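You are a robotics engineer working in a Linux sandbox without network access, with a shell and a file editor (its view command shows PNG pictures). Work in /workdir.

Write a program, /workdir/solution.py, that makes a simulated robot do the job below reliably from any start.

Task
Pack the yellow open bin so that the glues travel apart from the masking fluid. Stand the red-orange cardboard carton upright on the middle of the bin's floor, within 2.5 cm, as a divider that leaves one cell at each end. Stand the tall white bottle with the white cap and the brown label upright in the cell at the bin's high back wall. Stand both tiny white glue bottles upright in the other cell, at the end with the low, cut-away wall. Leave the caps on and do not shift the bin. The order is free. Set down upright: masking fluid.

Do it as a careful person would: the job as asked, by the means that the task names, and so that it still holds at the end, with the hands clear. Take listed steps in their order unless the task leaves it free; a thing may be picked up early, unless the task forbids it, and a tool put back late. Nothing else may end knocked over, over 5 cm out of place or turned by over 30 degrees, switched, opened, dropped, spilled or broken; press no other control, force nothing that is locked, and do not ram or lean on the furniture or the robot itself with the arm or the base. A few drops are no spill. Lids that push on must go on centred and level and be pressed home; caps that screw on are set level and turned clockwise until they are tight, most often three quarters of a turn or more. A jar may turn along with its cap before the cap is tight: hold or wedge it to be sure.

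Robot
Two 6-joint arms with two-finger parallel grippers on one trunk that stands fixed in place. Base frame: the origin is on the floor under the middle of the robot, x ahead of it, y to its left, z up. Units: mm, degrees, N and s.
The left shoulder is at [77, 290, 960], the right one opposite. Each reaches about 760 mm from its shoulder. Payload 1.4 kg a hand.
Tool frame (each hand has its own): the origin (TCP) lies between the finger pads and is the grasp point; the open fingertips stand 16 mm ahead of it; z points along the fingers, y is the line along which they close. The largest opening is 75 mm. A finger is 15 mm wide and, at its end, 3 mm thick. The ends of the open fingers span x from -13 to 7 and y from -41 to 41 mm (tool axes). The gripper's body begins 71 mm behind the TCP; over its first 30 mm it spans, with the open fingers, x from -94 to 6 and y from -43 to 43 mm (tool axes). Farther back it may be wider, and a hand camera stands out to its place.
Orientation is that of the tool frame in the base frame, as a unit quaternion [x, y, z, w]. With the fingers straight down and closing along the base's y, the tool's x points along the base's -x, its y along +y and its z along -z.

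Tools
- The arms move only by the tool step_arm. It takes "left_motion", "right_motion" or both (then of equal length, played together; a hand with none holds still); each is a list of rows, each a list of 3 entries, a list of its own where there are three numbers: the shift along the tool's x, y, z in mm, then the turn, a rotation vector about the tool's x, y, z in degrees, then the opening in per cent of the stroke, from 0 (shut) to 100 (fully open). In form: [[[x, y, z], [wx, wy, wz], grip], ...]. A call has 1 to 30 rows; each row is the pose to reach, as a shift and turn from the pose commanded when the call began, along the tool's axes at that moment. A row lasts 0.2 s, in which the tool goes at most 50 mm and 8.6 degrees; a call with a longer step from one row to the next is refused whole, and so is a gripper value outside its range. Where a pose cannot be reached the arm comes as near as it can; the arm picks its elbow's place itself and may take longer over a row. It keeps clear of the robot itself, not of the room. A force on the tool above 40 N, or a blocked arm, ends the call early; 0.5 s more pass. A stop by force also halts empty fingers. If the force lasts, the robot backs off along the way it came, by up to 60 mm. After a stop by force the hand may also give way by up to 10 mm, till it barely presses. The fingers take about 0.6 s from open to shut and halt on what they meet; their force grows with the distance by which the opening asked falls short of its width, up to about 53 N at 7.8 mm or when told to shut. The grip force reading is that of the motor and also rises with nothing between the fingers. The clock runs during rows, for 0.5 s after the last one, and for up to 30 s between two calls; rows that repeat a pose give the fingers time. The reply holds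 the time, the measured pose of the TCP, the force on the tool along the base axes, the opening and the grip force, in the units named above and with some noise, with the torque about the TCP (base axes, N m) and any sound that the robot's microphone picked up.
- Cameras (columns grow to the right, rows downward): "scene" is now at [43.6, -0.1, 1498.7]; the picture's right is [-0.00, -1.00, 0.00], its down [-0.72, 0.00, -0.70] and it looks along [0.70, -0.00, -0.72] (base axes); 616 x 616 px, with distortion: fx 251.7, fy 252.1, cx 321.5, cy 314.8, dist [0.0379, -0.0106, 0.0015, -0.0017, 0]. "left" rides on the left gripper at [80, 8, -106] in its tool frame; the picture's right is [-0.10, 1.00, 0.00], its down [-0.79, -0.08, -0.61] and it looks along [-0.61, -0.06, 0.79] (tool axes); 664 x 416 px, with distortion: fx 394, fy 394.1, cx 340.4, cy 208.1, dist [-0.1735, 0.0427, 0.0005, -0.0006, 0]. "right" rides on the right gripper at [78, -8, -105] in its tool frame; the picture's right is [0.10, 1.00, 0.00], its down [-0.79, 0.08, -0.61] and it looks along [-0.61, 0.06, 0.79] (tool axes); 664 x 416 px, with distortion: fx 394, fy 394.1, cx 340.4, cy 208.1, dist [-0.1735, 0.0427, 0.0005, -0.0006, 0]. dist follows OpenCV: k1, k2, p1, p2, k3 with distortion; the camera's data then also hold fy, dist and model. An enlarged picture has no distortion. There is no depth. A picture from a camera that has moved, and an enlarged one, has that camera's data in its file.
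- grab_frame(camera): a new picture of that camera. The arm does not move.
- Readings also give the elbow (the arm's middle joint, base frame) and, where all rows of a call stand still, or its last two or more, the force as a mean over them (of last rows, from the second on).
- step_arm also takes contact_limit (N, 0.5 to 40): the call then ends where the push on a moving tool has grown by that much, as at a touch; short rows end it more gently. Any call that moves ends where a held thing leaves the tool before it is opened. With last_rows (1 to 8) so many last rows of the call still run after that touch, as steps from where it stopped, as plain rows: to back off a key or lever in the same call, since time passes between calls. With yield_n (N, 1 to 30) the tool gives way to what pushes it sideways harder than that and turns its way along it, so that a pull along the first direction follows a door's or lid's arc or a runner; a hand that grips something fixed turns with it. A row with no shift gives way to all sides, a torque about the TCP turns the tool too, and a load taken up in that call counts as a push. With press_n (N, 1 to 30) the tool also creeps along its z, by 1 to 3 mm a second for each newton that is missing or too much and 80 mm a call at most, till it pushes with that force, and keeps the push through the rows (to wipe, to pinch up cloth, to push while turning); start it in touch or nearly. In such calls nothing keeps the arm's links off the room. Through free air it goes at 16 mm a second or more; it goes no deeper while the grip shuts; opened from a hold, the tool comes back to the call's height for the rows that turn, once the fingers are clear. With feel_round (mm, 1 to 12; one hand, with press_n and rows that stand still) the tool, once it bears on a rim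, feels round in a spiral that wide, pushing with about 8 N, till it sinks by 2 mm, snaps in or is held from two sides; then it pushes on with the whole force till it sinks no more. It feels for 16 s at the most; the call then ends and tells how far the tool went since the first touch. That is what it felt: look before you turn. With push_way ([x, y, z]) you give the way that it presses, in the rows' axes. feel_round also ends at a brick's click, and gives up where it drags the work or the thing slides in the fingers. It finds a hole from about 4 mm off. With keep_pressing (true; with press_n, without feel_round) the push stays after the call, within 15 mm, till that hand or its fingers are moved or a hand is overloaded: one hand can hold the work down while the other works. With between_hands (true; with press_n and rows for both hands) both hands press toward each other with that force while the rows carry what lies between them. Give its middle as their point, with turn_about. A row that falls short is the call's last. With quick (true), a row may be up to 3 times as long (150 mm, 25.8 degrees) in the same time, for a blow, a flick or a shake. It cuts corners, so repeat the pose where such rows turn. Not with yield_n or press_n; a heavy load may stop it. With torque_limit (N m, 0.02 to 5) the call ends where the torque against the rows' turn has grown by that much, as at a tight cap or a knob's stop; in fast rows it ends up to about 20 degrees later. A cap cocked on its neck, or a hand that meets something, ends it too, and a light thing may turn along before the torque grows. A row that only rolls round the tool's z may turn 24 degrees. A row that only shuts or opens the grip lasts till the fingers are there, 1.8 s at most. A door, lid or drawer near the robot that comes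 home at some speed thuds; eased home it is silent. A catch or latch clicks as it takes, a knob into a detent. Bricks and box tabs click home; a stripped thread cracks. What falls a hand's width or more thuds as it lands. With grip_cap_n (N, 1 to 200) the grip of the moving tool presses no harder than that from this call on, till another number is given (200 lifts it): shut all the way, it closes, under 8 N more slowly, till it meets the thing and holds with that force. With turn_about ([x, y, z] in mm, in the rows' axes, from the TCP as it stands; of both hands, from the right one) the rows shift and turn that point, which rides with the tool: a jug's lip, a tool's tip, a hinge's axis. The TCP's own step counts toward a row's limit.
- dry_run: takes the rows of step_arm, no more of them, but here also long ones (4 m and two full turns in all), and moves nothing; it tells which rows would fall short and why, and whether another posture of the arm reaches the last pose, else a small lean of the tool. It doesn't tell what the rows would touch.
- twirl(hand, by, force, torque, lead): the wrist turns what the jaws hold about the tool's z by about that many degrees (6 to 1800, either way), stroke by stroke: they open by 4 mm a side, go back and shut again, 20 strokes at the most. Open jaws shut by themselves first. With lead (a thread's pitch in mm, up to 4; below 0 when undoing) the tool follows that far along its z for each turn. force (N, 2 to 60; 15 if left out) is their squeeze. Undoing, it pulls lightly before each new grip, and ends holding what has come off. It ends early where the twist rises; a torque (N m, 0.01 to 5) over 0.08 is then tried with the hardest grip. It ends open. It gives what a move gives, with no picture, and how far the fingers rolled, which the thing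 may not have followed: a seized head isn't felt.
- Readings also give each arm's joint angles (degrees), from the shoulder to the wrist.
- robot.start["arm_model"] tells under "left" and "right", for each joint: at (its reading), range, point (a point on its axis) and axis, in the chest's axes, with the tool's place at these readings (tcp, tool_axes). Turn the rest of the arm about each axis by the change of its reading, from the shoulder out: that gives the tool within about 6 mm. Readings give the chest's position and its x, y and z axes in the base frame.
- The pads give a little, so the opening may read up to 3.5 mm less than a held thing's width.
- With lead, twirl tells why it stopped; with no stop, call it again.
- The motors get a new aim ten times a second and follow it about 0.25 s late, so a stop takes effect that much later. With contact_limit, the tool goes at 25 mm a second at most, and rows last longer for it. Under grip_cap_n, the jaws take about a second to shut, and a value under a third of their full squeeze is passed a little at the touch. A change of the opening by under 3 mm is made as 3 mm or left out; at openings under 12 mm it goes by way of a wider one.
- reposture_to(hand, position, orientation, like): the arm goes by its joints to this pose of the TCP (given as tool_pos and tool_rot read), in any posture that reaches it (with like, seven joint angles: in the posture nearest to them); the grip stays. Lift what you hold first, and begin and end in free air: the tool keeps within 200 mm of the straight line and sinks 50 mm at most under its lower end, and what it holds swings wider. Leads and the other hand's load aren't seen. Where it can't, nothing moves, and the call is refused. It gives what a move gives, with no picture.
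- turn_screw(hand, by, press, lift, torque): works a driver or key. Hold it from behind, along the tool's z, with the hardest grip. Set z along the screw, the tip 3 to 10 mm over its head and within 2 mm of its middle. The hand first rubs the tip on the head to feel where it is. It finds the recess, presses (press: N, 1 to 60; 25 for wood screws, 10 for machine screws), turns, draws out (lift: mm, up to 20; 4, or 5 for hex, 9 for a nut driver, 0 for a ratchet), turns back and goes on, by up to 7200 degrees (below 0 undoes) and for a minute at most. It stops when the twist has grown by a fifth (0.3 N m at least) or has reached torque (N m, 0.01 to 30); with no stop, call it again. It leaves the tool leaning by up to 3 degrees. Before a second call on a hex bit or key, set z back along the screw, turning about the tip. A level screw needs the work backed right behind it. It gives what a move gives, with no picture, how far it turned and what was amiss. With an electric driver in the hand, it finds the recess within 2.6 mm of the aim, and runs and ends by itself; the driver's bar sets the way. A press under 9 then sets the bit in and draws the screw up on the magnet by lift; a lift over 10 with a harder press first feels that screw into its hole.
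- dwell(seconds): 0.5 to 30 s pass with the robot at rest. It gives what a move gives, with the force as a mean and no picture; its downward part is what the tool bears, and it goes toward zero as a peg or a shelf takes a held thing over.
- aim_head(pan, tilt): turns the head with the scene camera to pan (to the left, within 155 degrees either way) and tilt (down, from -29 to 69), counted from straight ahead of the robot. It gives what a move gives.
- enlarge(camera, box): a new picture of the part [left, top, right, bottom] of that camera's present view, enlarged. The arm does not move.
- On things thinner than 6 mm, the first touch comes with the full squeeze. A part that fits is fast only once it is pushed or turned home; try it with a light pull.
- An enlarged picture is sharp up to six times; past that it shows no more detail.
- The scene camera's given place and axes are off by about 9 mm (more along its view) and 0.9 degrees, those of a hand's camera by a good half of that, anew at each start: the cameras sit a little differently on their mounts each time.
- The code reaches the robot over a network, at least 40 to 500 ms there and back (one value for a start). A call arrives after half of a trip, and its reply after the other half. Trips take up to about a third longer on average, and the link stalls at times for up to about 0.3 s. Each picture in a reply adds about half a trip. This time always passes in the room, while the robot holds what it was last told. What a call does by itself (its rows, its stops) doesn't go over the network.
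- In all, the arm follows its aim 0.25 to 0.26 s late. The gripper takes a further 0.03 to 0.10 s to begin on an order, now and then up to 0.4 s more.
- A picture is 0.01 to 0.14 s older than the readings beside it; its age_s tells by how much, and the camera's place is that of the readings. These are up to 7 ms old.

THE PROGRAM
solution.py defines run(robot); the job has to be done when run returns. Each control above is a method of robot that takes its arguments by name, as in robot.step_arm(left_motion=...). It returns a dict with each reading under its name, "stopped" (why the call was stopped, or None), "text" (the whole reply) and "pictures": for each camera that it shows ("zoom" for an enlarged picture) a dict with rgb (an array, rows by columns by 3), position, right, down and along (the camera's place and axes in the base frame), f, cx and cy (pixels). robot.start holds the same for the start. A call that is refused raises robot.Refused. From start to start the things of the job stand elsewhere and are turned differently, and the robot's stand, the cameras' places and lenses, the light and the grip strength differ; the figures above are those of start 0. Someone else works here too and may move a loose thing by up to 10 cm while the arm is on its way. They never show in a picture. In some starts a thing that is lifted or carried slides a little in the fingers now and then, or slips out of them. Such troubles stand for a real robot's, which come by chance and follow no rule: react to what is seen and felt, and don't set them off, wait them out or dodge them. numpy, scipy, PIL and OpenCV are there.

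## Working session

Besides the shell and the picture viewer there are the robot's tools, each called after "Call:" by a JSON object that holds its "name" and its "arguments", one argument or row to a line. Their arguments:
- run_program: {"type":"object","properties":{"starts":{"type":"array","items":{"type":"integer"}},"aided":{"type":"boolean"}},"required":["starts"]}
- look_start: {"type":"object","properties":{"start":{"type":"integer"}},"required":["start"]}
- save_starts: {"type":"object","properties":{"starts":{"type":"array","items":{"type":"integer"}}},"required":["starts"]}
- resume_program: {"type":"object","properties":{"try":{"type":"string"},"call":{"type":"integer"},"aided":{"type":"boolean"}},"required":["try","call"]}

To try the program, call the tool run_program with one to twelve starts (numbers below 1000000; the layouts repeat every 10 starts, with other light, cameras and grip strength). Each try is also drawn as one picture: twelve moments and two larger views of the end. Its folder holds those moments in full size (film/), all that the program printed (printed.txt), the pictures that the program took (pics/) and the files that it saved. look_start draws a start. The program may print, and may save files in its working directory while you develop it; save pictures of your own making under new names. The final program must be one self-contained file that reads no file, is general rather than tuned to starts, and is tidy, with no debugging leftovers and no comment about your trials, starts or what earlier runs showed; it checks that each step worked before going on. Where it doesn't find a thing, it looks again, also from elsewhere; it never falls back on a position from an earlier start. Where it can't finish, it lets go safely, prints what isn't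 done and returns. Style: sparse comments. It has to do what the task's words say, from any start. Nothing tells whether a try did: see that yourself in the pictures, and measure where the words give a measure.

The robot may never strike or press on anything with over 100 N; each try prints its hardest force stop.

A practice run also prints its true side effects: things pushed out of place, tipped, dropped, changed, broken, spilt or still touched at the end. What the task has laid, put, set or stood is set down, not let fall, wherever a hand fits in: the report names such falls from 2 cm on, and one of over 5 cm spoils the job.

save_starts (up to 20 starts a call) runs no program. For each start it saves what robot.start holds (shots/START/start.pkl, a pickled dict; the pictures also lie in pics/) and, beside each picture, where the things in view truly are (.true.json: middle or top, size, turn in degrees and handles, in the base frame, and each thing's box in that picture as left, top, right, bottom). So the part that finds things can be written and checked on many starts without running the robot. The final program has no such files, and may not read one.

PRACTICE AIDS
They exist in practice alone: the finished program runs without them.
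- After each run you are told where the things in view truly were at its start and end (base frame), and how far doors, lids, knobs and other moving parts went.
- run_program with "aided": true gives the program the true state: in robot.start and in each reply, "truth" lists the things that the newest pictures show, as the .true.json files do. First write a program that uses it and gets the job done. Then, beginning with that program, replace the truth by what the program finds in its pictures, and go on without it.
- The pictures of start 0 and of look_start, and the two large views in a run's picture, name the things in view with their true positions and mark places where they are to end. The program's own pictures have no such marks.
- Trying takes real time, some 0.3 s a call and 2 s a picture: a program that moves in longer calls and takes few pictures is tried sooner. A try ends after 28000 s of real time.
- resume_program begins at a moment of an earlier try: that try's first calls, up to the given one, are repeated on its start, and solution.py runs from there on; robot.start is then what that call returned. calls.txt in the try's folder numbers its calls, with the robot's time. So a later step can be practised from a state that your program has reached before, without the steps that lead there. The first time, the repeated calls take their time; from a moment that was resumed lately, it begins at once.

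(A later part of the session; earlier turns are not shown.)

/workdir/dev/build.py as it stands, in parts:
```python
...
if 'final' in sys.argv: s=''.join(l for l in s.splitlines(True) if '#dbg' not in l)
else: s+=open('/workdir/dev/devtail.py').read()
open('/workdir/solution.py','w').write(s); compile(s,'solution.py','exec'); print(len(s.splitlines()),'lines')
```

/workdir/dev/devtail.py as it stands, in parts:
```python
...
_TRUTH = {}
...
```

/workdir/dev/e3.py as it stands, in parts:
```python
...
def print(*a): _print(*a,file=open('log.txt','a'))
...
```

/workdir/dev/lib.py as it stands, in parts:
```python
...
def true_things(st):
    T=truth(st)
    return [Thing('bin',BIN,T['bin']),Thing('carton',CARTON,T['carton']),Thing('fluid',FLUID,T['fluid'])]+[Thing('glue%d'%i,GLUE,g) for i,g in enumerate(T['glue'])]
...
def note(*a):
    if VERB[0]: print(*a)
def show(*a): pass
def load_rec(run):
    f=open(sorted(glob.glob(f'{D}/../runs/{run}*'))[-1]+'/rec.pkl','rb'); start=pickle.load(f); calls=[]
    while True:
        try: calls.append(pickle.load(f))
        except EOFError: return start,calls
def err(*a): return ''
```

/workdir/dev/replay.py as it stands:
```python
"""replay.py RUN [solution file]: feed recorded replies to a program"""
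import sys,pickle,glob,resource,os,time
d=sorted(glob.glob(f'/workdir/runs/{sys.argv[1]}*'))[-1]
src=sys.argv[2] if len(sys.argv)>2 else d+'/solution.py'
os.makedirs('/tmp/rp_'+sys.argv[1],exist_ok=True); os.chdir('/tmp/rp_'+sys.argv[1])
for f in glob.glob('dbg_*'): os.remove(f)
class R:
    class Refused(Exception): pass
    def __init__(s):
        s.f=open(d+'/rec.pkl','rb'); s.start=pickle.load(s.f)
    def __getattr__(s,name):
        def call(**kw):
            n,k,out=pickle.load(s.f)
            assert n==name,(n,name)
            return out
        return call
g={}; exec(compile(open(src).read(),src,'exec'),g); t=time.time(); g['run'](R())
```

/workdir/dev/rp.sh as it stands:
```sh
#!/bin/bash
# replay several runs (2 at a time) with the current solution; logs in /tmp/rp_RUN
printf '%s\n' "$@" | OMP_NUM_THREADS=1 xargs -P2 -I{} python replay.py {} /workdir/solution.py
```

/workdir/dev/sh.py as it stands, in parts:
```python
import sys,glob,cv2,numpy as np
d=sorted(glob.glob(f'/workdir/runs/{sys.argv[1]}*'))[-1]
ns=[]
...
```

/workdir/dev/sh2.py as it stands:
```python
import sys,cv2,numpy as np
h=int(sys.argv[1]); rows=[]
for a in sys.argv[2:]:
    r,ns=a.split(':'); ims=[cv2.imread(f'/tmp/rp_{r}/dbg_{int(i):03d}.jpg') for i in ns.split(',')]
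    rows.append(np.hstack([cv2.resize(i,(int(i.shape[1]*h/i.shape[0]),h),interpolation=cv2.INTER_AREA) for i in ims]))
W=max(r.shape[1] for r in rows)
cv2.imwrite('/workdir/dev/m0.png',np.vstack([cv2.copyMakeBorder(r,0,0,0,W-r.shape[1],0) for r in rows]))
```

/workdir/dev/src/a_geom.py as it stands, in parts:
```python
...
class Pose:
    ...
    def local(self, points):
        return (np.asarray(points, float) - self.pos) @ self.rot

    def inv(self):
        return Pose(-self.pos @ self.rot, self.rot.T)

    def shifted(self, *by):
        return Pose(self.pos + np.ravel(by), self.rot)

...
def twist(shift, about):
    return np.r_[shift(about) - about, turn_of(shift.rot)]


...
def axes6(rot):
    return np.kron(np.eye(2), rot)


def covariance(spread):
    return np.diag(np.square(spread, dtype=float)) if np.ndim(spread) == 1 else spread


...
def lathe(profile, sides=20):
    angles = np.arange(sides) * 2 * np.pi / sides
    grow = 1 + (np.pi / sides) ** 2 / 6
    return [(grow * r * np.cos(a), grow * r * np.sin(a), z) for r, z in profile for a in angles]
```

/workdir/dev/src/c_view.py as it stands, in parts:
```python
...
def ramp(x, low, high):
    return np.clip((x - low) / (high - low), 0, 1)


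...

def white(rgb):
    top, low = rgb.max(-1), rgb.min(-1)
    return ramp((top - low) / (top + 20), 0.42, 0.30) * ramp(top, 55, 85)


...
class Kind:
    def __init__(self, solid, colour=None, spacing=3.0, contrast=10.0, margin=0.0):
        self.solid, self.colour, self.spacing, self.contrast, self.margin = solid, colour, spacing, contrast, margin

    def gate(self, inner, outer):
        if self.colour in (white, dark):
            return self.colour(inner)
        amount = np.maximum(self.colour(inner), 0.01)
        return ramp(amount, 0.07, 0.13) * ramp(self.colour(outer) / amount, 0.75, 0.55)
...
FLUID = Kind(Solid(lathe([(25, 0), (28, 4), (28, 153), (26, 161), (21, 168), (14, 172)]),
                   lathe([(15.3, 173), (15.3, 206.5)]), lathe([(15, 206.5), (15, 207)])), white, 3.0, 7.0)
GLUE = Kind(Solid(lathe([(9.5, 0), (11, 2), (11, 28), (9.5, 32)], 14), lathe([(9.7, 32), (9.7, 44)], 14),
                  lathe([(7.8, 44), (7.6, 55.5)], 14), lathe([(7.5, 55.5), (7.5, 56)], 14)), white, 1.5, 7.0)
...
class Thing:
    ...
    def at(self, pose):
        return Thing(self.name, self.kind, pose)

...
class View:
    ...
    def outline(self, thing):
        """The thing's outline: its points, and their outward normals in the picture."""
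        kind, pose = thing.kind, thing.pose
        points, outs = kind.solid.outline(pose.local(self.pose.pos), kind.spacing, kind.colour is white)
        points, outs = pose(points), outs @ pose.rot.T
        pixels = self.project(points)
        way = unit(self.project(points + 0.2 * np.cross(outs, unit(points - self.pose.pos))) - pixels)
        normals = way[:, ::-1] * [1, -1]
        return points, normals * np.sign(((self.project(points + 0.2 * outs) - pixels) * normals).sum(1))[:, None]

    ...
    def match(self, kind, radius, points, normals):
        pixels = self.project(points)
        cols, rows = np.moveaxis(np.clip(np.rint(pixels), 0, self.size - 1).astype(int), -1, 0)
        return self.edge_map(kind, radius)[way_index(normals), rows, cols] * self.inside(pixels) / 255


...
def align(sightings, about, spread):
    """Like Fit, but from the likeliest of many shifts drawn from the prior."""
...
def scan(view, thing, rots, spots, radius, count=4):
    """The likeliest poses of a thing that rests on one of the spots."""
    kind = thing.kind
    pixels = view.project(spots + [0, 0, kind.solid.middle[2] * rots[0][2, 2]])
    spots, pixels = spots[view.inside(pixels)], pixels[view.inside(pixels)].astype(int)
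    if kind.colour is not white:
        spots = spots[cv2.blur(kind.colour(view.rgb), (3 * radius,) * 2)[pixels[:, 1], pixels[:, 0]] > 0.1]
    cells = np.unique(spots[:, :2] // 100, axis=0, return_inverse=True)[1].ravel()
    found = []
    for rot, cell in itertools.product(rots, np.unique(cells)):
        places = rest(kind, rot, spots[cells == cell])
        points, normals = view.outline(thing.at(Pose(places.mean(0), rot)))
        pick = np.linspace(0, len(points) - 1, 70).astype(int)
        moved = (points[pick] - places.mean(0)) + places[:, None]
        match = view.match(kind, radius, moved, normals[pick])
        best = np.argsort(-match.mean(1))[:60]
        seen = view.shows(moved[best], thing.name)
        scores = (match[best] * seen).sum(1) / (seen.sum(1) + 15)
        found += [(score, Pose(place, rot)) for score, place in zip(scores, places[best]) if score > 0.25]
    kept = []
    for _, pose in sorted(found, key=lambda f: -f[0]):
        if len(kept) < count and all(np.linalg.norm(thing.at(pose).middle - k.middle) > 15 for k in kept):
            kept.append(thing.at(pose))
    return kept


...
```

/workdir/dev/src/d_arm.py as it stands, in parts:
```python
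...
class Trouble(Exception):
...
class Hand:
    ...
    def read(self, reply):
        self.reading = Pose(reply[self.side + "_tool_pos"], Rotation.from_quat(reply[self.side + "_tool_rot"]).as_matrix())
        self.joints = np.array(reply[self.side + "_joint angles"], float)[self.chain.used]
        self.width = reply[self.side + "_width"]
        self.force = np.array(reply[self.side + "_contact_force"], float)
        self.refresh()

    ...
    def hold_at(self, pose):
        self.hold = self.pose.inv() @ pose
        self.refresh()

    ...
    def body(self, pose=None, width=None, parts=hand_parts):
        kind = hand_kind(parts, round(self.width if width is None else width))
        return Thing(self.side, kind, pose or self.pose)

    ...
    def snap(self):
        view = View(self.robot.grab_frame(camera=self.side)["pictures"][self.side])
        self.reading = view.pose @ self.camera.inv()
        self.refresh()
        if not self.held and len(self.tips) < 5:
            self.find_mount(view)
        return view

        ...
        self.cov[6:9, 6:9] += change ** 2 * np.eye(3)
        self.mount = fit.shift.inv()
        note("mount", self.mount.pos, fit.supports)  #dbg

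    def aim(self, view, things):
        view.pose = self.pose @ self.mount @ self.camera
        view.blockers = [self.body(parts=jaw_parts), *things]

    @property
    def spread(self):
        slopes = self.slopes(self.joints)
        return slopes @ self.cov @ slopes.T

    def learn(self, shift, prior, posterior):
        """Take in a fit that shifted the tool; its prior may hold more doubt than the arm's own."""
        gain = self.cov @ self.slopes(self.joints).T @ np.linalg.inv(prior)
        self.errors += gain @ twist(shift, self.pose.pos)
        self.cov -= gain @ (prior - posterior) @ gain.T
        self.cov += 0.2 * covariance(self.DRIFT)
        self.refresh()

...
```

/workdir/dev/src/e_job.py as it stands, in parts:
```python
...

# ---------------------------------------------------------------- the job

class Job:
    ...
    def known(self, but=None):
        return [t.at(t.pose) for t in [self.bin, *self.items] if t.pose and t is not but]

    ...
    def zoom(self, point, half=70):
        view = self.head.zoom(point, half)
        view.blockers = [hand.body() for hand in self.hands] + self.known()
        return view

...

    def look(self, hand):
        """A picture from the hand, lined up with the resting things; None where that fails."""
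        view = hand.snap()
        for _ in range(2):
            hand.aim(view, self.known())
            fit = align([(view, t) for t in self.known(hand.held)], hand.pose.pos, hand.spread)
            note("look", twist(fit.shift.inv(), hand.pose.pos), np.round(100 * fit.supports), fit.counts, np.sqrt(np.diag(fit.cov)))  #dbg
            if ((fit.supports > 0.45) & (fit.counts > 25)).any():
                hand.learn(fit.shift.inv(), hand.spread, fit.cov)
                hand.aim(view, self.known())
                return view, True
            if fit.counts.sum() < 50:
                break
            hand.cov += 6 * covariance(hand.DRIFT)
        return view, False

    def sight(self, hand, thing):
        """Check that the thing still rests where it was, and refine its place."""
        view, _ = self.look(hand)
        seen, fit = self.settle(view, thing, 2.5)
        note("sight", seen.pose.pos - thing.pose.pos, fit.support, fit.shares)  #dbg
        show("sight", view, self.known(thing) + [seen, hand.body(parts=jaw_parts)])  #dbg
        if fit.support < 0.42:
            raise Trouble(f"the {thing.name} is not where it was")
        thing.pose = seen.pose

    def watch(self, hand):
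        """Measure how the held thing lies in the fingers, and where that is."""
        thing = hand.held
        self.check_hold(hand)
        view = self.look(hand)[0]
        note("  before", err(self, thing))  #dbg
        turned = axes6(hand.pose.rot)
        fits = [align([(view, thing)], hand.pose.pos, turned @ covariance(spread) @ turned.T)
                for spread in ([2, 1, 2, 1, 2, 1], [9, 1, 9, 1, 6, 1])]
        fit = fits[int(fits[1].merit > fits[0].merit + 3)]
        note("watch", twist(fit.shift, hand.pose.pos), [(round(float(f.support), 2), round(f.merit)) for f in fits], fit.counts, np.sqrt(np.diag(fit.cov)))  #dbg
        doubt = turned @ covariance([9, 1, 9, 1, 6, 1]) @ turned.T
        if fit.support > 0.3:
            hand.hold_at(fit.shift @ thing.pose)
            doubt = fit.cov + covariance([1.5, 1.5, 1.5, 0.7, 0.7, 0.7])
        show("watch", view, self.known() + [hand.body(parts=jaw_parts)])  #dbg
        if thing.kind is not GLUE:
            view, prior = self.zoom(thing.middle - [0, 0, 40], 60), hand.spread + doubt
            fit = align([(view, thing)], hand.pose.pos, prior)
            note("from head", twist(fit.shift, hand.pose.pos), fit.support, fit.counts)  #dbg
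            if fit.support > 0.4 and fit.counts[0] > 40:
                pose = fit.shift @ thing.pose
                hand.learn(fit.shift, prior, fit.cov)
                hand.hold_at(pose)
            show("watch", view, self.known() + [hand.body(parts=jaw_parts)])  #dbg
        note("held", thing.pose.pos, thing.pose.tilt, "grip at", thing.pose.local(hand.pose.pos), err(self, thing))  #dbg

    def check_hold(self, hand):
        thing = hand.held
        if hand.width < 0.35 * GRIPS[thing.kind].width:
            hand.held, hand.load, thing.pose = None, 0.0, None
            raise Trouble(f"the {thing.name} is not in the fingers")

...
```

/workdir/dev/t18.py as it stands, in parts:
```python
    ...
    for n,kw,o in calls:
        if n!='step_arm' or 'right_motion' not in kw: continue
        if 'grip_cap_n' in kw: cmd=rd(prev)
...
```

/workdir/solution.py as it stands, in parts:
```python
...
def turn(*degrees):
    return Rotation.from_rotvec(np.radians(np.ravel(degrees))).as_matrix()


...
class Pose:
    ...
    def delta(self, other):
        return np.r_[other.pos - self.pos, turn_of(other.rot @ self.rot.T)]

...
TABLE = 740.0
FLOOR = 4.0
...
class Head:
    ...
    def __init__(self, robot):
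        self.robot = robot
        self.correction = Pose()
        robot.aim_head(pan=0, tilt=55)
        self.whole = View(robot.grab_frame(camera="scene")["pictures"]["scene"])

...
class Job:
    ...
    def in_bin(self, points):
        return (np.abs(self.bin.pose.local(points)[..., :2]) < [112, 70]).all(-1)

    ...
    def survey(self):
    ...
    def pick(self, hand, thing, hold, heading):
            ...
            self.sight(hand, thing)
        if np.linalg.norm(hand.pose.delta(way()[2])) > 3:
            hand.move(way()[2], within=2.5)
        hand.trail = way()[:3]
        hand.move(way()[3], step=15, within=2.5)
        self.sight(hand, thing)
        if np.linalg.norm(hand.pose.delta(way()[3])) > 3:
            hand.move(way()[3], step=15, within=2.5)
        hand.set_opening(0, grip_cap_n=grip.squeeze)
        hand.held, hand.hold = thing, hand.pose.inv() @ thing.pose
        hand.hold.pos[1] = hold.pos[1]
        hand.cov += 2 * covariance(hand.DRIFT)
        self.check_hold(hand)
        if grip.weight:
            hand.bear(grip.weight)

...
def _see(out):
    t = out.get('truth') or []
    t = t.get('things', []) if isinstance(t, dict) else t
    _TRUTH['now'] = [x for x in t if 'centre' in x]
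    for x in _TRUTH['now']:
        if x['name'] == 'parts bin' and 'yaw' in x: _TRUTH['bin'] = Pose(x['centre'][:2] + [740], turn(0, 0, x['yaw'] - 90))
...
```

```bash
cd /workdir; for r in 4 7 8 9 11; do echo == $r; grep "^touch\|^down" /tmp/rp_011_start$r/log.txt | cut -c1-140; done
```

```text
== 4
touch [ 0.4  1.1 -2.7] 0.52 TRUE mid [88.0, 11.0, 26.0] tilt 1 err [2.1, -0.8, 2.7] ax [0.3, -0.4]
down [433.7 101.5 741.3] 0.52 TRUE mid [88.0, 11.0, 26.0] tilt 1 err [2.1, -0.8, 2.7] ax [0.3, -0.4]
touch [-1.5  0.6 -1.8] 0.45 TRUE mid [60.0, -8.0, 26.0] tilt 1 err [2.5, -0.6, 1.8] ax [0.3, -0.3]
down [452.8  73.  742.2] 0.45 TRUE mid [60.0, -8.0, 26.0] tilt 1 err [2.5, -0.6, 1.8] ax [0.3, -0.3]
touch [-0.2  0.4  1.2] 0.18 TRUE mid [5.0, 4.0, 67.0] tilt 1 err [0.7, 4.0, -0.2] ax 
down [445.3  20.4 745.3] 0.1 TRUE mid [6.0, 4.0, 67.0] tilt 1 err [1.1, 4.0, -0.3] ax 
touch [6.3 6.2 8.3] 1.57 TRUE mid [-58.0, -4.0, 108.0] tilt 6 err [2.2, 0.0, -6.2] ax [-4.9, 1.3]
touch [7.5 6.8 7.4] 2.16 TRUE mid [-57.0, -4.0, 108.0] tilt 6 err [3.3, 0.4, -5.4] ax [-3.9, 0.8]
down [452.5 -42.7 751. ] 2.01 TRUE mid [-57.0, -4.0, 108.0] tilt 6 err [3.3, 0.2, -4.9] ax [-4.0, 1.0]
== 7
touch [-0.9 -0.8 -3.2] 0.43 TRUE mid [87.0, 12.0, 26.0] tilt 1 err [2.8, -0.7, 3.2] ax [2.5, 0.4]
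down [436.5  37.4 740.8] 0.43 TRUE mid [87.0, 12.0, 26.0] tilt 1 err [2.8, -0.7, 3.2] ax [2.5, 0.4]
touch [ 0.1 -0.3 -1.6] 0.08 TRUE mid [55.0, -8.0, 26.0] tilt 1 err [1.3, 1.0, 1.6] ax [0.0, -0.1]
down [458.4   6.7 742.4] 0.08 TRUE mid [55.0, -8.0, 26.0] tilt 1 err [1.3, 1.0, 1.6] ax [0.0, -0.1]
touch [2.3 1.4 0.1] 0.6 TRUE mid [5.0, 1.0, 67.0] tilt 1 err [-0.2, 2.7, 0.9] ax 
down [451.3 -42.  744. ] 0.49 TRUE mid [5.0, 1.0, 67.0] tilt 1 err [0.3, 2.6, 1.0] ax 
touch [2.4 0.9 0.8] 0.26 TRUE mid [-63.0, -1.0, 106.0] tilt 0 err [1.3, 1.0, -0.8] ax [-0.6, 0.4]
down [ 451.  -111.   744.2] 0.21 TRUE mid [-63.0, -1.0, 106.0] tilt 0 err [1.2, 0.7, -0.2] ax [0.1, 0.5]
== 8
touch [ 0.4 -0.5 -4.2] 0.12 TRUE mid [89.0, 12.0, 26.0] tilt 1 err [4.6, 0.4, 4.2] ax [0.1, 0.0]
down [435.   88.1 739.8] 0.12 TRUE mid [89.0, 12.0, 26.0] tilt 1 err [4.6, 0.4, 4.2] ax [0.1, 0.0]
touch [-2.4  0.9 -1.9] 0.88 TRUE mid [57.0, -11.0, 26.0] tilt 1 err [2.3, 0.8, 1.9] ax [0.8, 0.4]
down [458.5  58.7 742.1] 0.88 TRUE mid [57.0, -11.0, 26.0] tilt 1 err [2.3, 0.8, 1.9] ax [0.8, 0.4]
touch [0.33, 0.34, -0.34] 0.04 TRUE mid [4.0, 3.0, 67.0] tilt 0 err [-0.4, 3.3, 1.3] ax 
down [449.    6.9 744.1] 0.02 TRUE mid [4.0, 3.0, 67.0] tilt 0 err [0.8, 4.5, 0.9] ax 
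touch [-3.5  1.9  0.5] 0.13 TRUE mid [-64.0, 4.0, 106.0] tilt 1 err [-0.4, 0.7, -0.5] ax [-0.6, 0.1]
down [444.3 -60.4 743.7] 0.33 TRUE mid [-64.0, 4.0, 106.0] tilt 0 err [-0.2, 0.8, 0.3] ax [-0.2, 0.3]
== 9
touch [-0.8  1.8 -3.1] 0.7 TRUE mid [88.0, 14.0, 26.0] tilt 1 err [1.5, 1.4, 3.1] ax [2.8, -2.2]
down [383.6 141.6 740.9] 0.7 TRUE mid [88.0, 14.0, 26.0] tilt 1 err [1.5, 1.4, 3.1] ax [2.8, -2.2]
touch [-0.7  0.4 -1.8] 0.29 TRUE mid [60.0, -8.0, 26.0] tilt 1 err [2.1, 0.3, 1.8] ax [0.0, 0.3]
down [406.5 113.6 742.2] 0.29 TRUE mid [60.0, -8.0, 26.0] tilt 1 err [2.1, 0.3, 1.8] ax [0.0, 0.3]
touch [2.1 2.  1.2] 0.27 TRUE mid [8.0, 1.0, 67.0] tilt 1 err [2.5, 3.5, -0.2] ax 
down [403.6  62.1 745.3] 0.36 TRUE mid [8.0, 1.0, 67.0] tilt 1 err [2.3, 3.4, -0.3] ax 
touch [4.6 3.3 0.8] 1.03 TRUE mid [-62.0, -2.0, 107.0] tilt 1 err [-0.3, 1.6, 0.2] ax [-0.1, -0.2]
down [410.6  -6.1 744. ] 0.92 TRUE mid [-62.0, -2.0, 107.0] tilt 1 err [0.7, 1.5, 1.0] ax [-0.2, -0.2]
== 11
touch [ 2.2  1.4 -3.4] 0.24 TRUE mid [87.0, 11.0, 26.0] tilt 1 err [0.7, 1.3, 3.4] ax [2.7, 0.1]
down [424.5  29.4 740.6] 0.24 TRUE mid [87.0, 11.0, 26.0] tilt 1 err [0.7, 1.3, 3.4] ax [2.7, 0.1]
touch [ 1.  -1.  -2.6] 0.09 TRUE mid [57.0, -9.0, 27.0] tilt 1 err [1.0, 1.0, 3.6] ax [-0.0, -0.1]
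down [444.3  -1.  741.4] 0.09 TRUE mid [57.0, -9.0, 27.0] tilt 1 err [1.0, 1.0, 3.6] ax [-0.0, -0.1]
touch [3.4 2.4 0.5] 0.5 TRUE mid [6.0, -1.0, 67.0] tilt 0 err [-0.3, 1.9, 0.5] ax 
down [438.2 -50.8 744.8] 0.76 TRUE mid [6.0, -1.0, 67.0] tilt 0 err [-0.0, 2.0, 0.2] ax 
touch [3.8 1.3 0.6] 0.7 TRUE mid [-64.0, -1.0, 107.0] tilt 2 err [0.2, 1.8, 0.5] ax [-0.3, 0.7]
down [ 438.1 -121.6  744. ] 0.65 TRUE mid [-64.0, -1.0, 107.0] tilt 1 err [1.0, 1.7, 1.0] ax [-0.4, 0.7]
```

```bash
cd /workdir/dev; python - <<'E'
p='src/c_view.py'; s=open(p).read()
s=s.replace('''def white(rgb):
    top, low = rgb.max(-1), rgb.min(-1)
    return ramp((top - low) / (top + 20), 0.42, 0.30) * ramp(top, 55, 85)
''','''def pale(rgb):
    top, low = rgb.max(-1), rgb.min(-1)
    return ramp((top - low) / (top + 20), 0.50, 0.36)


def white(rgb):
    return pale(rgb) * ramp(rgb.max(-1), 45, 75)
''')
s=s.replace('''        self.solid, self.colour, self.spacing, self.contrast, self.margin = solid, colour, spacing, contrast, margin

    def gate(self, inner, outer):
        if self.colour in (white, dark):
''','''        self.solid, self.colour, self.spacing, self.contrast, self.margin = solid, colour, spacing, contrast, margin
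        self.vivid = colour in (yellow, red)

    def gate(self, inner, outer):
        if not self.vivid:
''')
s=s.replace("lathe([(15, 206.5), (15, 207)])), white, 3.0, 7.0)","lathe([(15, 206.5), (15, 207)])), pale, 3.0, 7.0)")
s=s.replace("kind.spacing, kind.colour is white)","kind.spacing, kind.colour in (pale, white))")
s=s.replace("    if kind.colour is not white:\n","    if kind.vivid:\n")
open(p,'w').write(s)

p='src/e_job.py'; s=open(p).read()
old=s[s.index("    def look("):s.index("    def sight(")]
new='''    def look(self, hand):
        """A picture from the hand, lined up with the resting things."""
        view = hand.snap()
        hand.aim(view, self.known())
        tries = []
        for more in (0, 0.1, 1):
            cov = hand.cov + more * covariance(hand.DOUBT)
            fit = align([(view, t) for t in self.known(hand.held)], hand.pose.pos, hand.spread(cov))
            note("look", twist(fit.shift.inv(), hand.pose.pos), np.round(100 * fit.supports), fit.counts, np.sqrt(np.diag(fit.cov)), more, round(fit.merit))  #dbg
            tries.append((fit.merit - 6 * len(tries), fit, cov))
            if (fit.supports[fit.counts > 25] > 0.55).all():
                break
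        _, fit, cov = max(tries, key=lambda t: t[0])
        if fit.counts[0] > 60 and fit.supports[0] < 0.3:
            raise Trouble("the bin is not where it was")
        if (fit.supports[fit.counts > 25] > 0.45).any():
            hand.cov = cov
            hand.learn(fit.shift.inv(), hand.spread(), fit.cov)
            hand.aim(view, self.known())
        return view

'''
s=s.replace(old,new)
s=s.replace("view, _ = self.look(hand)","view = self.look(hand)")
old=s[s.index("    def watch("):s.index("    def check_hold")]
new='''    def watch(self, hand):
        """Measure how the held thing lies in the fingers, and where that is."""
        thing = hand.held
        self.check_hold(hand)
        view = self.look(hand)
        above = None if thing.kind is GLUE else self.zoom(thing.middle - [0, 0, 40], 60)
        note("  before", err(self, thing))  #dbg
        hook(self, hand, view, above)  #dbg
        pose, fit, prior = in_fingers(hand, thing, view, above)
        if fit:
            pose = fit.shift @ pose
            hand.learn(fit.shift, prior, fit.cov)
        hand.hold_at(pose)
        show("watch", view, self.known() + [hand.body(parts=jaw_parts)])  #dbg
        above and show("watch", above, self.known() + [hand.body(parts=jaw_parts)])  #dbg
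        note("held", thing.pose.pos, thing.pose.tilt, "grip at", thing.pose.local(hand.pose.pos), err(self, thing))  #dbg

'''
s=s.replace(old,new)
s=s.replace('''# ---------------------------------------------------------------- the job
''','''def in_fingers(hand, thing, view, above):
    """A held thing's pose by the hand's picture; then the fit to the head's picture, if any, and its prior."""
    tool, turned = hand.pose.pos, axes6(hand.pose.rot)
    firm = turned @ covariance([2, 1, 2, 1, 2, 1]) @ turned.T
    loose = turned @ covariance([3, 1, 3, 1, 6, 1]) @ turned.T + covariance([0, 0, 6, 0, 0, 0])
    found = []
    for penalty, drop, spread in ((0, 0, firm), (3, 8, loose), (5, 24, loose)):
        slid = thing.at(thing.pose.shifted(0, 0, -drop))
        near = align([(view, slid)], tool, spread)
        merit, pose, fit, prior = near.merit - penalty, near.shift @ slid.pose, None, None
        if above:
            prior = hand.spread() + near.cov + covariance([1.5, 1.5, 1.5, 0.7, 0.7, 0.7])
            fit = align([(above, thing.at(pose))], tool, prior)
            merit += fit.merit
        note("   slide", drop, twist(pose @ thing.pose.inv(), tool), near.support, near.counts, round(near.merit), fit and (twist(fit.shift, tool), round(fit.support, 2), fit.counts, round(fit.merit)))  #dbg
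        found.append((merit, pose, fit if fit and fit.support > 0.35 and fit.counts[0] > 40 else None, prior))
    return max(found, key=lambda f: f[0])[1:]


# ---------------------------------------------------------------- the job
''')
open(p,'w').write(s)
p='src/d_arm.py'; s=open(p).read()
s=s.replace('''    @property
    def spread(self):
        slopes = self.slopes(self.joints)
        return slopes @ self.cov @ slopes.T
''','''    def spread(self, cov=None):
        slopes = self.slopes(self.joints)
        return slopes @ (self.cov if cov is None else cov) @ slopes.T
''')
open(p,'w').write(s)
open('devtail.py','a').write("def hook(*a): pass\n")
open('lib.py','a').write("def hook(*a): pass\n")
s=open('replay.py').read()
s=s.replace("t=time.time(); g['run']","t=time.time()\nif os.environ.get('HOOK'): exec(open('/workdir/dev/'+os.environ['HOOK']).read(),g)\ng['run']")
open('replay.py','w').write(s)
E
cat > hook_dump.py <<'E'
def hook(job,hand,view,above):
    import os
    hook.n=getattr(hook,'n',0)+1
    def raw(v): return v and dict(rgb=v.rgb.astype(np.float16),pose=(v.pose.pos,v.pose.rot),focal=v.focal,centre=v.centre,dist=v.dist)
    d=dict(view=raw(view),above=raw(above),hand=(hand.pose.pos,hand.pose.rot,hand.width,hand.side,hand.spread()),held=hand.held.name,
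           things=[(t.name,t.pose.pos,t.pose.rot) for t in job.known()],truth=dict(_TRUTH)); d['truth']['bin']=(_TRUTH['bin'].pos,_TRUTH['bin'].rot)
    os.makedirs('/workdir/dev/ws',exist_ok=True)
    _pk.dump(d,open(f'/workdir/dev/ws/{os.getcwd()[8:]}_{hook.n:02d}.pkl','wb'))
E
python build.py; HOOK=hook_dump.py ./rp.sh 011_start{3,4,7,8,9,11} | sort | uniq -c; cat > errs.sh <<'E'
#!/bin/bash
# worst held errors in replay logs
python - "$@" <<'P'
import re,sys,numpy as np
R=[]
for f in sys.argv[1:]:
    for n,l in enumerate(open(f)):
        m=re.match(r'held.*grip at \[(.*?)\].*err \[(.*?)\] ax ?\[?(.*?)\]?$',l.strip())
        if m:
            g=float(m[1].split()[-1].strip(',')); e=np.array(m[2].split(','),float); ax=np.array(m[3].split(','),float) if m[3] else np.zeros(2)
            R.append(('G' if g<70 else 'C' if g<128 else 'F',f.split('/')[-2],n+1,e,ax))
for k in 'GCF':
    E=np.array([r[3] for r in R if r[0]==k]); A=np.array([r[4] for r in R if r[0]==k])
    if len(E): print(k,len(E),'mean',E.mean(0).round(1),'sd',E.std(0).round(1),'ax',A.std(0).round(1))
for r in R:
    if np.abs(r[3]).max()>5.5 or r[0]=='F' and np.abs(r[4]).max()>2.2: print(*r)
P
E
chmod +x errs.sh; ./errs.sh /tmp/rp_011*/log.txt; grep "^look" /tmp/rp_011_start8/log.txt | head -8 | cut -c1-150
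```

```text
1270 lines
      1 the left arm fell short of its aim
      1 the right arm fell short of its aim
      1 there is no clear way for the second glue
G 18 mean [0.5 0.8 1.7] sd [1.1 0.6 1. ] ax [1.5 1.1]
C 9 mean [ 0.9  2.7 -0.4] sd [1.3 0.8 0.8] ax [0. 0.]
F 5 mean [-0.5 -0.5 -2.2] sd [0.5 1.1 1.6] ax [0.2 0.7]
look [-13.8  16.7  24.8  -1.2  -1.7   0.1] [88.  0.  0.  0. 53.] [126   0   0   0  37] [4.6 2.4 5.7 0.5 1.2 0.6] 0 85
look [-13.5  16.7  24.9  -1.2  -1.7   0.1] [88.  0.  0.  0. 53.] [126   0   0   0  37] [4.6 2.5 5.8 0.5 1.2 0.6] 0.1 85
look [-22.3  16.6  22.8  -1.3  -3.1   0.5] [86.  0.  0.  0. 56.] [126   0   0   0  38] [4.4 2.7 6.6 0.6 1.3 0.7] 1 84
look [14.1 -4.7  0.4 -2.6 -0.   0.5] [ 1. 57. 55.  0.  0.] [101 189 189   0   0] [1.1 0.7 0.9 0.3 0.4 0.2] 0 57
look [ 10.4 -11.2 -20.2  -0.1  -4.    1.7] [ 5. 67. 64.  0.  0.] [ 89 190 191   0   0] [0.99, 0.65, 0.67, 0.26, 0.4, 0.19] 0.1 104
look [ 18.7 -14.4 -19.7   1.4   1.1   1.1] [34. 77. 73.  0.  0.] [ 78 188 189   0   0] [0.97, 0.54, 0.64, 0.18, 0.41, 0.21] 1 173Traceback (most recent call last):
  File "/workdir/solution.py", line 1181, in transfer
    self.carry(hand, *self.choose_route(hand, goal), step=25)
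                      ~~~~~~~~~~~~~~~~~^^^^^^^^^^^^
  File "/workdir/solution.py", line 1054, in choose_route
    raise Trouble(f"there is no clear way for the {thing.name}")
Trouble: there is no clear way for the second glue

During handling of the above exception, another exception occurred:

Traceback (most recent call last):
  File "/workdir/solution.py", line 1267, in run
    try: _run(_Rec(robot))
         ~~~~^^^^^^^^^^^^^
  File "/workdir/solution.py", line 1213, in run
    job.pack()
    ~~~~~~~~^^
  File "/workdir/solution.py", line 1207, in pack
    self.transfer(left[0])
    ~~~~~~~~~~~~~^^^^^^^^^
  File "/workdir/solution.py", line 1189, in transfer
    hand.set_opening(GRIPS[thing.kind].release)
    ~~~~~~~~~~~~~~~~^^^^^^^^^^^^^^^^^^^^^^^^^^^
  File "/workdir/solution.py", line 678, in set_opening
    self.send([self.reading] * 2, lead=0, **options)
    ~~~~~~~~~^^^^^^^^^^^^^^^^^^^^^^^^^^^^^^^^^^^^^^^
  File "/workdir/solution.py", line 647, in send
    reply = self.robot.step_arm(**{self.side + "_motion": rows}, **options)
  File "/workdir/solution.py", line 1261, in call
    out = getattr(self.r, name)(**kw); _pk.dump((name, kw, out), self.f); self.f.flush(); _see(out); return out
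  File "/workdir/dev/replay.py", line 14, in call
    assert n==name,(n,name)
           ^^^^^^^
AssertionError: ('grab_frame', 'step_arm')
Traceback (most recent call last):
  File "/workdir/solution.py", line 1182, in transfer
    self.set_down(hand, goal)
    ~~~~~~~~~~~~~^^^^^^^^^^^^
  File "/workdir/solution.py", line 1122, in set_down
    self.carry(hand, aim, step=18, within=3)
    ~~~~~~~~~~^^^^^^^^^^^^^^^^^^^^^^^^^^^^^^
  File "/workdir/solution.py", line 1112, in carry
    hand.move(*(p @ hand.hold.inv() for p in poses), **options)
    ~~~~~~~~~^^^^^^^^^^^^^^^^^^^^^^^^^^^^^^^^^^^^^^^^^^^^^^^^^^
  File "/workdir/solution.py", line 674, in move
    raise Trouble(f"the {self.side} arm fell short of its aim")
Trouble: the right arm fell short of its aim

During handling of the above exception, another exception occurred:

Traceback (most recent call last):
  File "/workdir/solution.py", line 1267, in run
    try: _run(_Rec(robot))
         ~~~~^^^^^^^^^^^^^
  File "/workdir/solution.py", line 1213, in run
    job.pack()
    ~~~~~~~~^^
  File "/workdir/solution.py", line 1207, in pack
    self.transfer(left[0])
    ~~~~~~~~~~~~~^^^^^^^^^
  File "/workdir/solution.py", line 1188, in transfer
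    self.put_back(hand, origin)
    ~~~~~~~~~~~~~^^^^^^^^^^^^^^
  File "/workdir/solution.py", line 1152, in put_back
    self.carry(hand, *self.choose_route(hand, origin), step=20)
    ~~~~~~~~~~^^^^^^^^^^^^^^^^^^^^^^^^^^^^^^^^^^^^^^^^^^^^^^^^^
  File "/workdir/solution.py", line 1112, in carry
    hand.move(*(p @ hand.hold.inv() for p in poses), **options)
    ~~~~~~~~~^^^^^^^^^^^^^^^^^^^^^^^^^^^^^^^^^^^^^^^^^^^^^^^^^^
  File "/workdir/solution.py", line 666, in move
    stopped = self.send(rows[first:first + 30])
  File "/workdir/solution.py", line 647, in send
    reply = self.robot.step_arm(**{self.side + "_motion": rows}, **options)
  File "/workdir/solution.py", line 1261, in call
    out = getattr(self.r, name)(**kw); _pk.dump((name, kw, out), self.f); self.f.flush(); _see(out); return out
  File "/workdir/dev/replay.py", line 14, in call
    assert n==name,(n,name)
           ^^^^^^^
AssertionError: ('grab_frame', 'step_arm')
Traceback (most recent call last):
  File "/workdir/solution.py", line 1267, in run
    try: _run(_Rec(robot))
         ~~~~^^^^^^^^^^^^^
  File "/workdir/solution.py", line 1213, in run
    job.pack()
    ~~~~~~~~^^
  File "/workdir/solution.py", line 1207, in pack
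    self.transfer(left[0])
    ~~~~~~~~~~~~~^^^^^^^^^
  File "/workdir/solution.py", line 1172, in transfer
    self.pick(hand, thing, hold, heading)
    ~~~~~~~~~^^^^^^^^^^^^^^^^^^^^^^^^^^^^
  File "/workdir/solution.py", line 1092, in pick
    hand.move(way()[stage], within=4)
    ~~~~~~~~~^^^^^^^^^^^^^^^^^^^^^^^^
  File "/workdir/solution.py", line 666, in move
    stopped = self.send(rows[first:first + 30])
  File "/workdir/solution.py", line 647, in send
    reply = self.robot.step_arm(**{self.side + "_motion": rows}, **options)
  File "/workdir/solution.py", line 1261, in call
    out = getattr(self.r, name)(**kw); _pk.dump((name, kw, out), self.f); self.f.flush(); _see(out); return out
  File "/workdir/dev/replay.py", line 14, in call
    assert n==name,(n,name)
           ^^^^^^^
AssertionError: ('grab_frame', 'step_arm')
Traceback (most recent call last):
  File "/workdir/solution.py", line 1267, in run
    try: _run(_Rec(robot))
         ~~~~^^^^^^^^^^^^^
  File "/workdir/solution.py", line 1213, in run
    job.pack()
    ~~~~~~~~^^
  File "/workdir/solution.py", line 1207, in pack
    self.transfer(left[0])
    ~~~~~~~~~~~~~^^^^^^^^^
  File "/workdir/solution.py", line 1182, in transfer
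    self.set_down(hand, goal)
    ~~~~~~~~~~~~~^^^^^^^^^^^^
  File "/workdir/solution.py", line 1122, in set_down
    self.carry(hand, aim, step=18, within=3)
    ~~~~~~~~~~^^^^^^^^^^^^^^^^^^^^^^^^^^^^^^
  File "/workdir/solution.py", line 1112, in carry
    hand.move(*(p @ hand.hold.inv() for p in poses), **options)
    ~~~~~~~~~^^^^^^^^^^^^^^^^^^^^^^^^^^^^^^^^^^^^^^^^^^^^^^^^^^
  File "/workdir/solution.py", line 666, in move
    stopped = self.send(rows[first:first + 30])
  File "/workdir/solution.py", line 647, in send
    reply = self.robot.step_arm(**{self.side + "_motion": rows}, **options)
  File "/workdir/solution.py", line 1261, in call
    out = getattr(self.r, name)(**kw); _pk.dump((name, kw, out), self.f); self.f.flush(); _see(out); return out
  File "/workdir/dev/replay.py", line 14, in call
    assert n==name,(n,name)
           ^^^^^^^
AssertionError: ('grab_frame', 'step_arm')
Traceback (most recent call last):
  File "/workdir/solution.py", line 1267, in run
    try: _run(_Rec(robot))
         ~~~~^^^^^^^^^^^^^
  File "/workdir/solution.py", line 1213, in run
    job.pack()
    ~~~~~~~~^^
  File "/workdir/solution.py", line 1207, in pack
    self.transfer(left[0])
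    ~~~~~~~~~~~~~^^^^^^^^^
  File "/workdir/solution.py", line 1182, in transfer
    self.set_down(hand, goal)
    ~~~~~~~~~~~~~^^^^^^^^^^^^
  File "/workdir/solution.py", line 1122, in set_down
    self.carry(hand, aim, step=18, within=3)
    ~~~~~~~~~~^^^^^^^^^^^^^^^^^^^^^^^^^^^^^^
  File "/workdir/solution.py", line 1112, in carry
    hand.move(*(p @ hand.hold.inv() for p in poses), **options)
    ~~~~~~~~~^^^^^^^^^^^^^^^^^^^^^^^^^^^^^^^^^^^^^^^^^^^^^^^^^^
  File "/workdir/solution.py", line 666, in move
    stopped = self.send(rows[first:first + 30])
  File "/workdir/solution.py", line 647, in send
    reply = self.robot.step_arm(**{self.side + "_motion": rows}, **options)
  File "/workdir/solution.py", line 1261, in call
    out = getattr(self.r, name)(**kw); _pk.dump((name, kw, out), self.f); self.f.flush(); _see(out); return out
  File "/workdir/dev/replay.py", line 14, in call
    assert n==name,(n,name)
           ^^^^^^^
AssertionError: ('grab_frame', 'step_arm')
Traceback (most recent call last):
  File "/workdir/solution.py", line 1267, in run
    try: _run(_Rec(robot))
         ~~~~^^^^^^^^^^^^^
  File "/workdir/solution.py", line 1213, in run
    job.pack()
    ~~~~~~~~^^
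  File "/workdir/solution.py", line 1207, in pack
    self.transfer(left[0])
    ~~~~~~~~~~~~~^^^^^^^^^
  File "/workdir/solution.py", line 1172, in transfer
    self.pick(hand, thing, hold, heading)
    ~~~~~~~~~^^^^^^^^^^^^^^^^^^^^^^^^^^^^
  File "/workdir/solution.py", line 1093, in pick
    self.sight(hand, thing)
    ~~~~~~~~~~^^^^^^^^^^^^^
  File "/workdir/solution.py", line 931, in sight
    view = self.look(hand)
  File "/workdir/solution.py", line 910, in look
    view = hand.snap()
  File "/workdir/solution.py", line 684, in snap
    view = View(self.robot.grab_frame(camera=self.side)["pictures"][self.side])
                ~~~~~~~~~~~~~~~~~~~~~^^^^^^^^^^^^^^^^^^
  File "/workdir/solution.py", line 1261, in call
    out = getattr(self.r, name)(**kw); _pk.dump((name, kw, out), self.f); self.f.flush(); _see(out); return out
  File "/workdir/dev/replay.py", line 14, in call
    assert n==name,(n,name)
           ^^^^^^^
AssertionError: ('step_arm', 'grab_frame')
```

```bash
cd /workdir/dev; cat > replay.py <<'E'
"""replay.py RUN: perception-only replay of a recorded run with the current solution.py (log in /tmp/rp_RUN)"""
import sys,pickle,glob,os,time,traceback
d=sorted(glob.glob(f'/workdir/runs/{sys.argv[1]}*'))[-1]
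os.makedirs('/tmp/rp_'+sys.argv[1],exist_ok=True); os.chdir('/tmp/rp_'+sys.argv[1])
for f in glob.glob('dbg_*'): os.remove(f)
exec(compile(open('/workdir/solution.py').read(),'/workdir/solution.py','exec'))
if os.environ.get('HOOK'): exec(open('/workdir/dev/'+os.environ['HOOK']).read())
_LOG=open('log.txt','w')
class Sync(Exception): pass
class R:
    def __init__(s):
        s.f=open(d+'/rec.pkl','rb'); s.start=pickle.load(s.f); _see(s.start); s.i=-1; s.next=None; s.pop()
    def pop(s):
        cur=s.next; s.i+=1
        try: s.next=pickle.load(s.f)
        except EOFError: s.next=None
        if cur: _see(cur[2])
        return cur
    def __getattr__(s,name):
        def call(**kw):
            if not s.next or s.next[0]!=name: raise Sync(name)
            return s.pop()[2]
        return call
r=R(); job=Job(r); t0=time.time()
while r.next:
    n,kw,out=r.next; i=r.i
    try:
        if n=='step_arm':
            r.pop(); hand=job.hands['right_motion' in kw]; s=hand.reading; hand.read(out)
            hand.cov+=covariance(hand.DRIFT)*min(1.5,.1+np.linalg.norm(s.delta(hand.reading)*[1,1,1,3,3,3])/100)
            if 'grip_cap_n' in kw and hand.width>8:
                th=min((t for t in job.items if t.pose),key=lambda t:np.linalg.norm(t.middle-hand.pose.pos))
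                hand.held,hand.hold=th,hand.pose.inv()@th.pose; hand.hold.pos[1]-=(hand.hold@Pose(th.pose.local(hand.pose.pos)*[0,0,1])).pos[1]; hand.cov+=2*covariance(hand.DRIFT); note('GRIP',th.name,'call',i,'w',hand.width)
            elif hand.held and (kw[hand.side+'_motion'][-1][2]>0 or hand.width<8 or 'left the' in str(out['stopped'])):
                th=hand.held; hand.held=None; note('OPEN call',i)
                th.pose=Pose([*th.pose.pos[:2],TABLE+FLOOR*job.in_bin(th.pose.pos)],turn(0,0,th.pose.yaw))
        elif n=='grab_frame' and kw['camera']!='scene':
            hand=job.hands[kw['camera']=='right']
            if hand.held: job.watch(hand)
            else:
                th=min((t for t in job.items if t.pose),key=lambda t:np.linalg.norm(t.middle-hand.pose([0,0,60])))
                job.sight(hand,th) if hand.tips and np.linalg.norm(th.middle-hand.pose.pos)<230 else job.look(hand)
        else:
            if n=='aim_head': job.bin.pose=None
            job.survey()
    except (Trouble,Sync) as e:
        note('TROUBLE',repr(e),'call',i)
        if r.i==i: r.pop()
note('cpu',time.time()-t0)
E
sed -i 's# /workdir/solution.py##' rp.sh; HOOK=hook_dump.py ./rp.sh 011_start{3,4,7,8,9,11} 2>&1 | tail -5;  ./errs.sh /tmp/rp_011*/log.txt; grep "^look" /tmp/rp_011_start8/log.txt | head -12 | cut -c1-150; grep "TROUBLE\|cpu" /tmp/rp_011*/log.txt
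```

```text
G 38 mean [0.8 0.7 1.7] sd [1.1 0.7 1.4] ax [1.3 1.7]
C 29 mean [1.1 2.9 0.1] sd [1.3 1.6 1.6] ax [0. 0.]
F 29 mean [-0.   0.9 -1.2] sd [0.6 1.8 1.4] ax [0.4 0.9]
F rp_011_start3 198 [-0.9  8.3  0.3] [ 0.2 -3.7]
G rp_011_start8 63 [0.4 1.3 7.3] [ 2.1 -8.4]
C rp_011_start8 165 [-0.8  5.9 -0.1] [0. 0.]
C rp_011_start8 173 [-0.2  5.6  0.5] [0. 0.]
look [-13.8  16.7  24.8  -1.2  -1.7   0.1] [88.  0.  0.  0. 53.] [126   0   0   0  37] [4.6 2.4 5.7 0.5 1.2 0.6] 0 85
look [-13.5  16.7  24.9  -1.2  -1.7   0.1] [88.  0.  0.  0. 53.] [126   0   0   0  37] [4.6 2.5 5.8 0.5 1.2 0.6] 0.1 85
look [-22.3  16.6  22.8  -1.3  -3.1   0.5] [86.  0.  0.  0. 56.] [126   0   0   0  38] [4.4 2.7 6.6 0.6 1.3 0.7] 1 84
look [13.3 -5.3 -0.3 -2.4 -0.4  0.6] [ 1. 58. 55.  0.  0.] [101 189 189   0   0] [1.1 0.7 0.9 0.3 0.4 0.2] 0 60
look [ 10.5 -11.4 -20.2   0.   -3.9   1.7] [ 5. 68. 65.  0.  0.] [ 89 188 191   0   0] [0.98, 0.65, 0.66, 0.26, 0.4, 0.19] 0.1 105
look [ 18.9 -14.5 -19.8   1.3   1.2   1.2] [33. 76. 73.  0.  0.] [ 78 188 189   0   0] [0.97, 0.54, 0.64, 0.19, 0.41, 0.21] 1 170
look [ 0.5  0.1 -1.5  0.5 -0.9  0.8] [32. 72. 73.  0.  0.] [ 54 189 192   0   0] [0.28, 0.16, 0.28, 0.14, 0.26, 0.11] 0 167
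look [ 0.5 -0.1 -1.6  0.7 -1.1  0.9] [35. 72. 73.  0.  0.] [ 53 189 192   0   0] [0.3, 0.17, 0.29, 0.16, 0.28, 0.11] 0.1 172
look [ 0.4 -0.1 -1.7  0.8 -1.2  0.9] [35. 72. 73.  0.  0.] [ 54 189 193   0   0] [0.3, 0.17, 0.29, 0.16, 0.29, 0.11] 1 174
look [-0.9 -1.3 -0.3  0.1 -0.1 -0.1] [19. 59. 69.  0.  0.] [ 44 176 110   0   0] [0.23, 0.1, 0.21, 0.13, 0.23, 0.12] 0 95
look [-0.9 -1.3 -0.3  0.2 -0.3 -0.1] [19. 59. 69.  0.  0.] [ 44 171 110   0   0] [0.23, 0.1, 0.22, 0.14, 0.27, 0.13] 0.1 95
look [-1.  -1.3 -0.3  0.3 -0.3 -0.1] [18. 60. 69.  0.  0.] [ 44 172 110   0   0] [0.23, 0.1, 0.22, 0.15, 0.29, 0.13] 1 97
/tmp/rp_011_start11/log.txt:cpu 38.38
/tmp/rp_011_start3/log.txt:cpu 52.73
/tmp/rp_011_start4/log.txt:cpu 41.05
/tmp/rp_011_start7/log.txt:cpu 38.56
/tmp/rp_011_start8/log.txt:cpu 47.14
/tmp/rp_011_start9/log.txt:cpu 37.39
```

```bash
cd /workdir/dev; cat > surv.py <<'E'
from lib import *
import lib
for run in sys.argv[1:]:
    st,calls=load_rec(run); n0=int(run.split('start')[1]); TT=true_things(n0)
    i=[k for k,c in enumerate(calls) if c[0]=='aim_head'][0]
    class R:
        start=st
        def __getattr__(s,name):
            def call(**kw):
                global i
                assert calls[i][0]==name; i+=1; return calls[i-1][2]
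            return call
    job=Job(R())
    for c in calls[:i]:
        for h in job.hands: h.read(c[2])
    job.survey(); B=TT[0].pose; b=job.bin.pose
    o=[]
    for t in job.items:
        o.append(min((b.local(t.pose.pos)-B.local(u.pose.pos) for u in TT if u.kind is t.kind),key=np.linalg.norm)[:2].round(1) if t.pose else None)
    C=job.head.correction
    print(run,'bin',(b.pos-B.pos)[:2].round(),round(b.yaw-B.yaw,1),'corr',twist(C,b.pos).round(1),*o)
E
python surv.py 009_start{0,1,2} 010_start{3,4,5,6,7,8,9,10} 011_start11; python sh2.py 400 011_start8:1,5,6
```

```text
009_start0 bin [-4. 10.] 0.3 corr [ 0.1  0.1 14.7 -0.5  0.2  0. ] [0.1 0.1] [0.4 0.3] [-2.4  0.1] [-1.8 -0.8]
009_start1 bin [-9. -6.] 0.8 corr [-0.  -0.  -0.2 -0.4  0.3  0. ] [-0.  -0.3] [-0.2 -0.3] [-1.5  0.4] [-1.8 -0.7]
009_start2 bin [12.  0.] 0.7 corr [ 0.1  0.   3.9 -0.2  0.9  0. ] [-0.7  0.7] [-0.8  0.9] [-2.8  0.3] [-0.8 -0.5]
010_start3 bin [ 6. -5.] -0.7 corr [ 0.   0.   1.2 -1.1  0.3  0. ] [-0.5 -0.1] [-0.6 -0.1] [-3.1  1.5] [-2.1 -0.6]
010_start4 bin [ 6. 16.] -0.0 corr [-0.1 -0.1 -4.5 -1.   1.2  0. ] [-0.1  0.4] [-0.1  0.8] [-2.4 -0.1] [-1.2 -1.6]
010_start5 bin [ 6. -8.] 0.0 corr [ 0.1  0.  14.2 -0.1  0.6  0. ] [-0.1 -1.4] [-0.3 -1.6] [-1.9  1.7] [-3.1  0.2]
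010_start6 bin [  9. -11.] -0.2 corr [ 0.3 -0.1 22.6  0.3  0.7 -0. ] [-0.4  0.9] [-0.4  1.5] [-2.9 -1.1] [-0.7 -2.2]
010_start7 bin [9. 3.] -0.2 corr [ -0.3  -0.1 -13.   -0.5   1.2   0. ] [-0.1  0. ] [-0.  0.] [-2.9 -0.1] [-1.7 -0.8]
010_start8 bin [7. 4.] 0.6 corr [ 0.   0.   0.5 -0.3  1.   0. ] [-0.2  0.2] [-0.2  1. ] [-3.3 -0.8] [-1.5 -1.7]
010_start9 bin [ 5. 11.] -0.3 corr [ 0.   0.2  9.  -1.5  0.1  0. ] [-0.3 -0.6] [-0.3 -0.3] [-2.9  1.3] [-2.7 -0.1]
010_start10 bin [1. 1.] -0.1 corr [ 0.2  0.2 20.1 -0.7  0.5  0. ] [-0.1 -0. ] [-0.2  0.1] [-2.5  0.2] [-2. -1.]
011_start11 bin [-6. -7.] 0.0 corr [ 0.   0.1 10.  -0.3  0.1  0. ] [-0.  -0.5] [-0.2 -0.2] [-1.5  0.2] [-1.8 -1. ]
```

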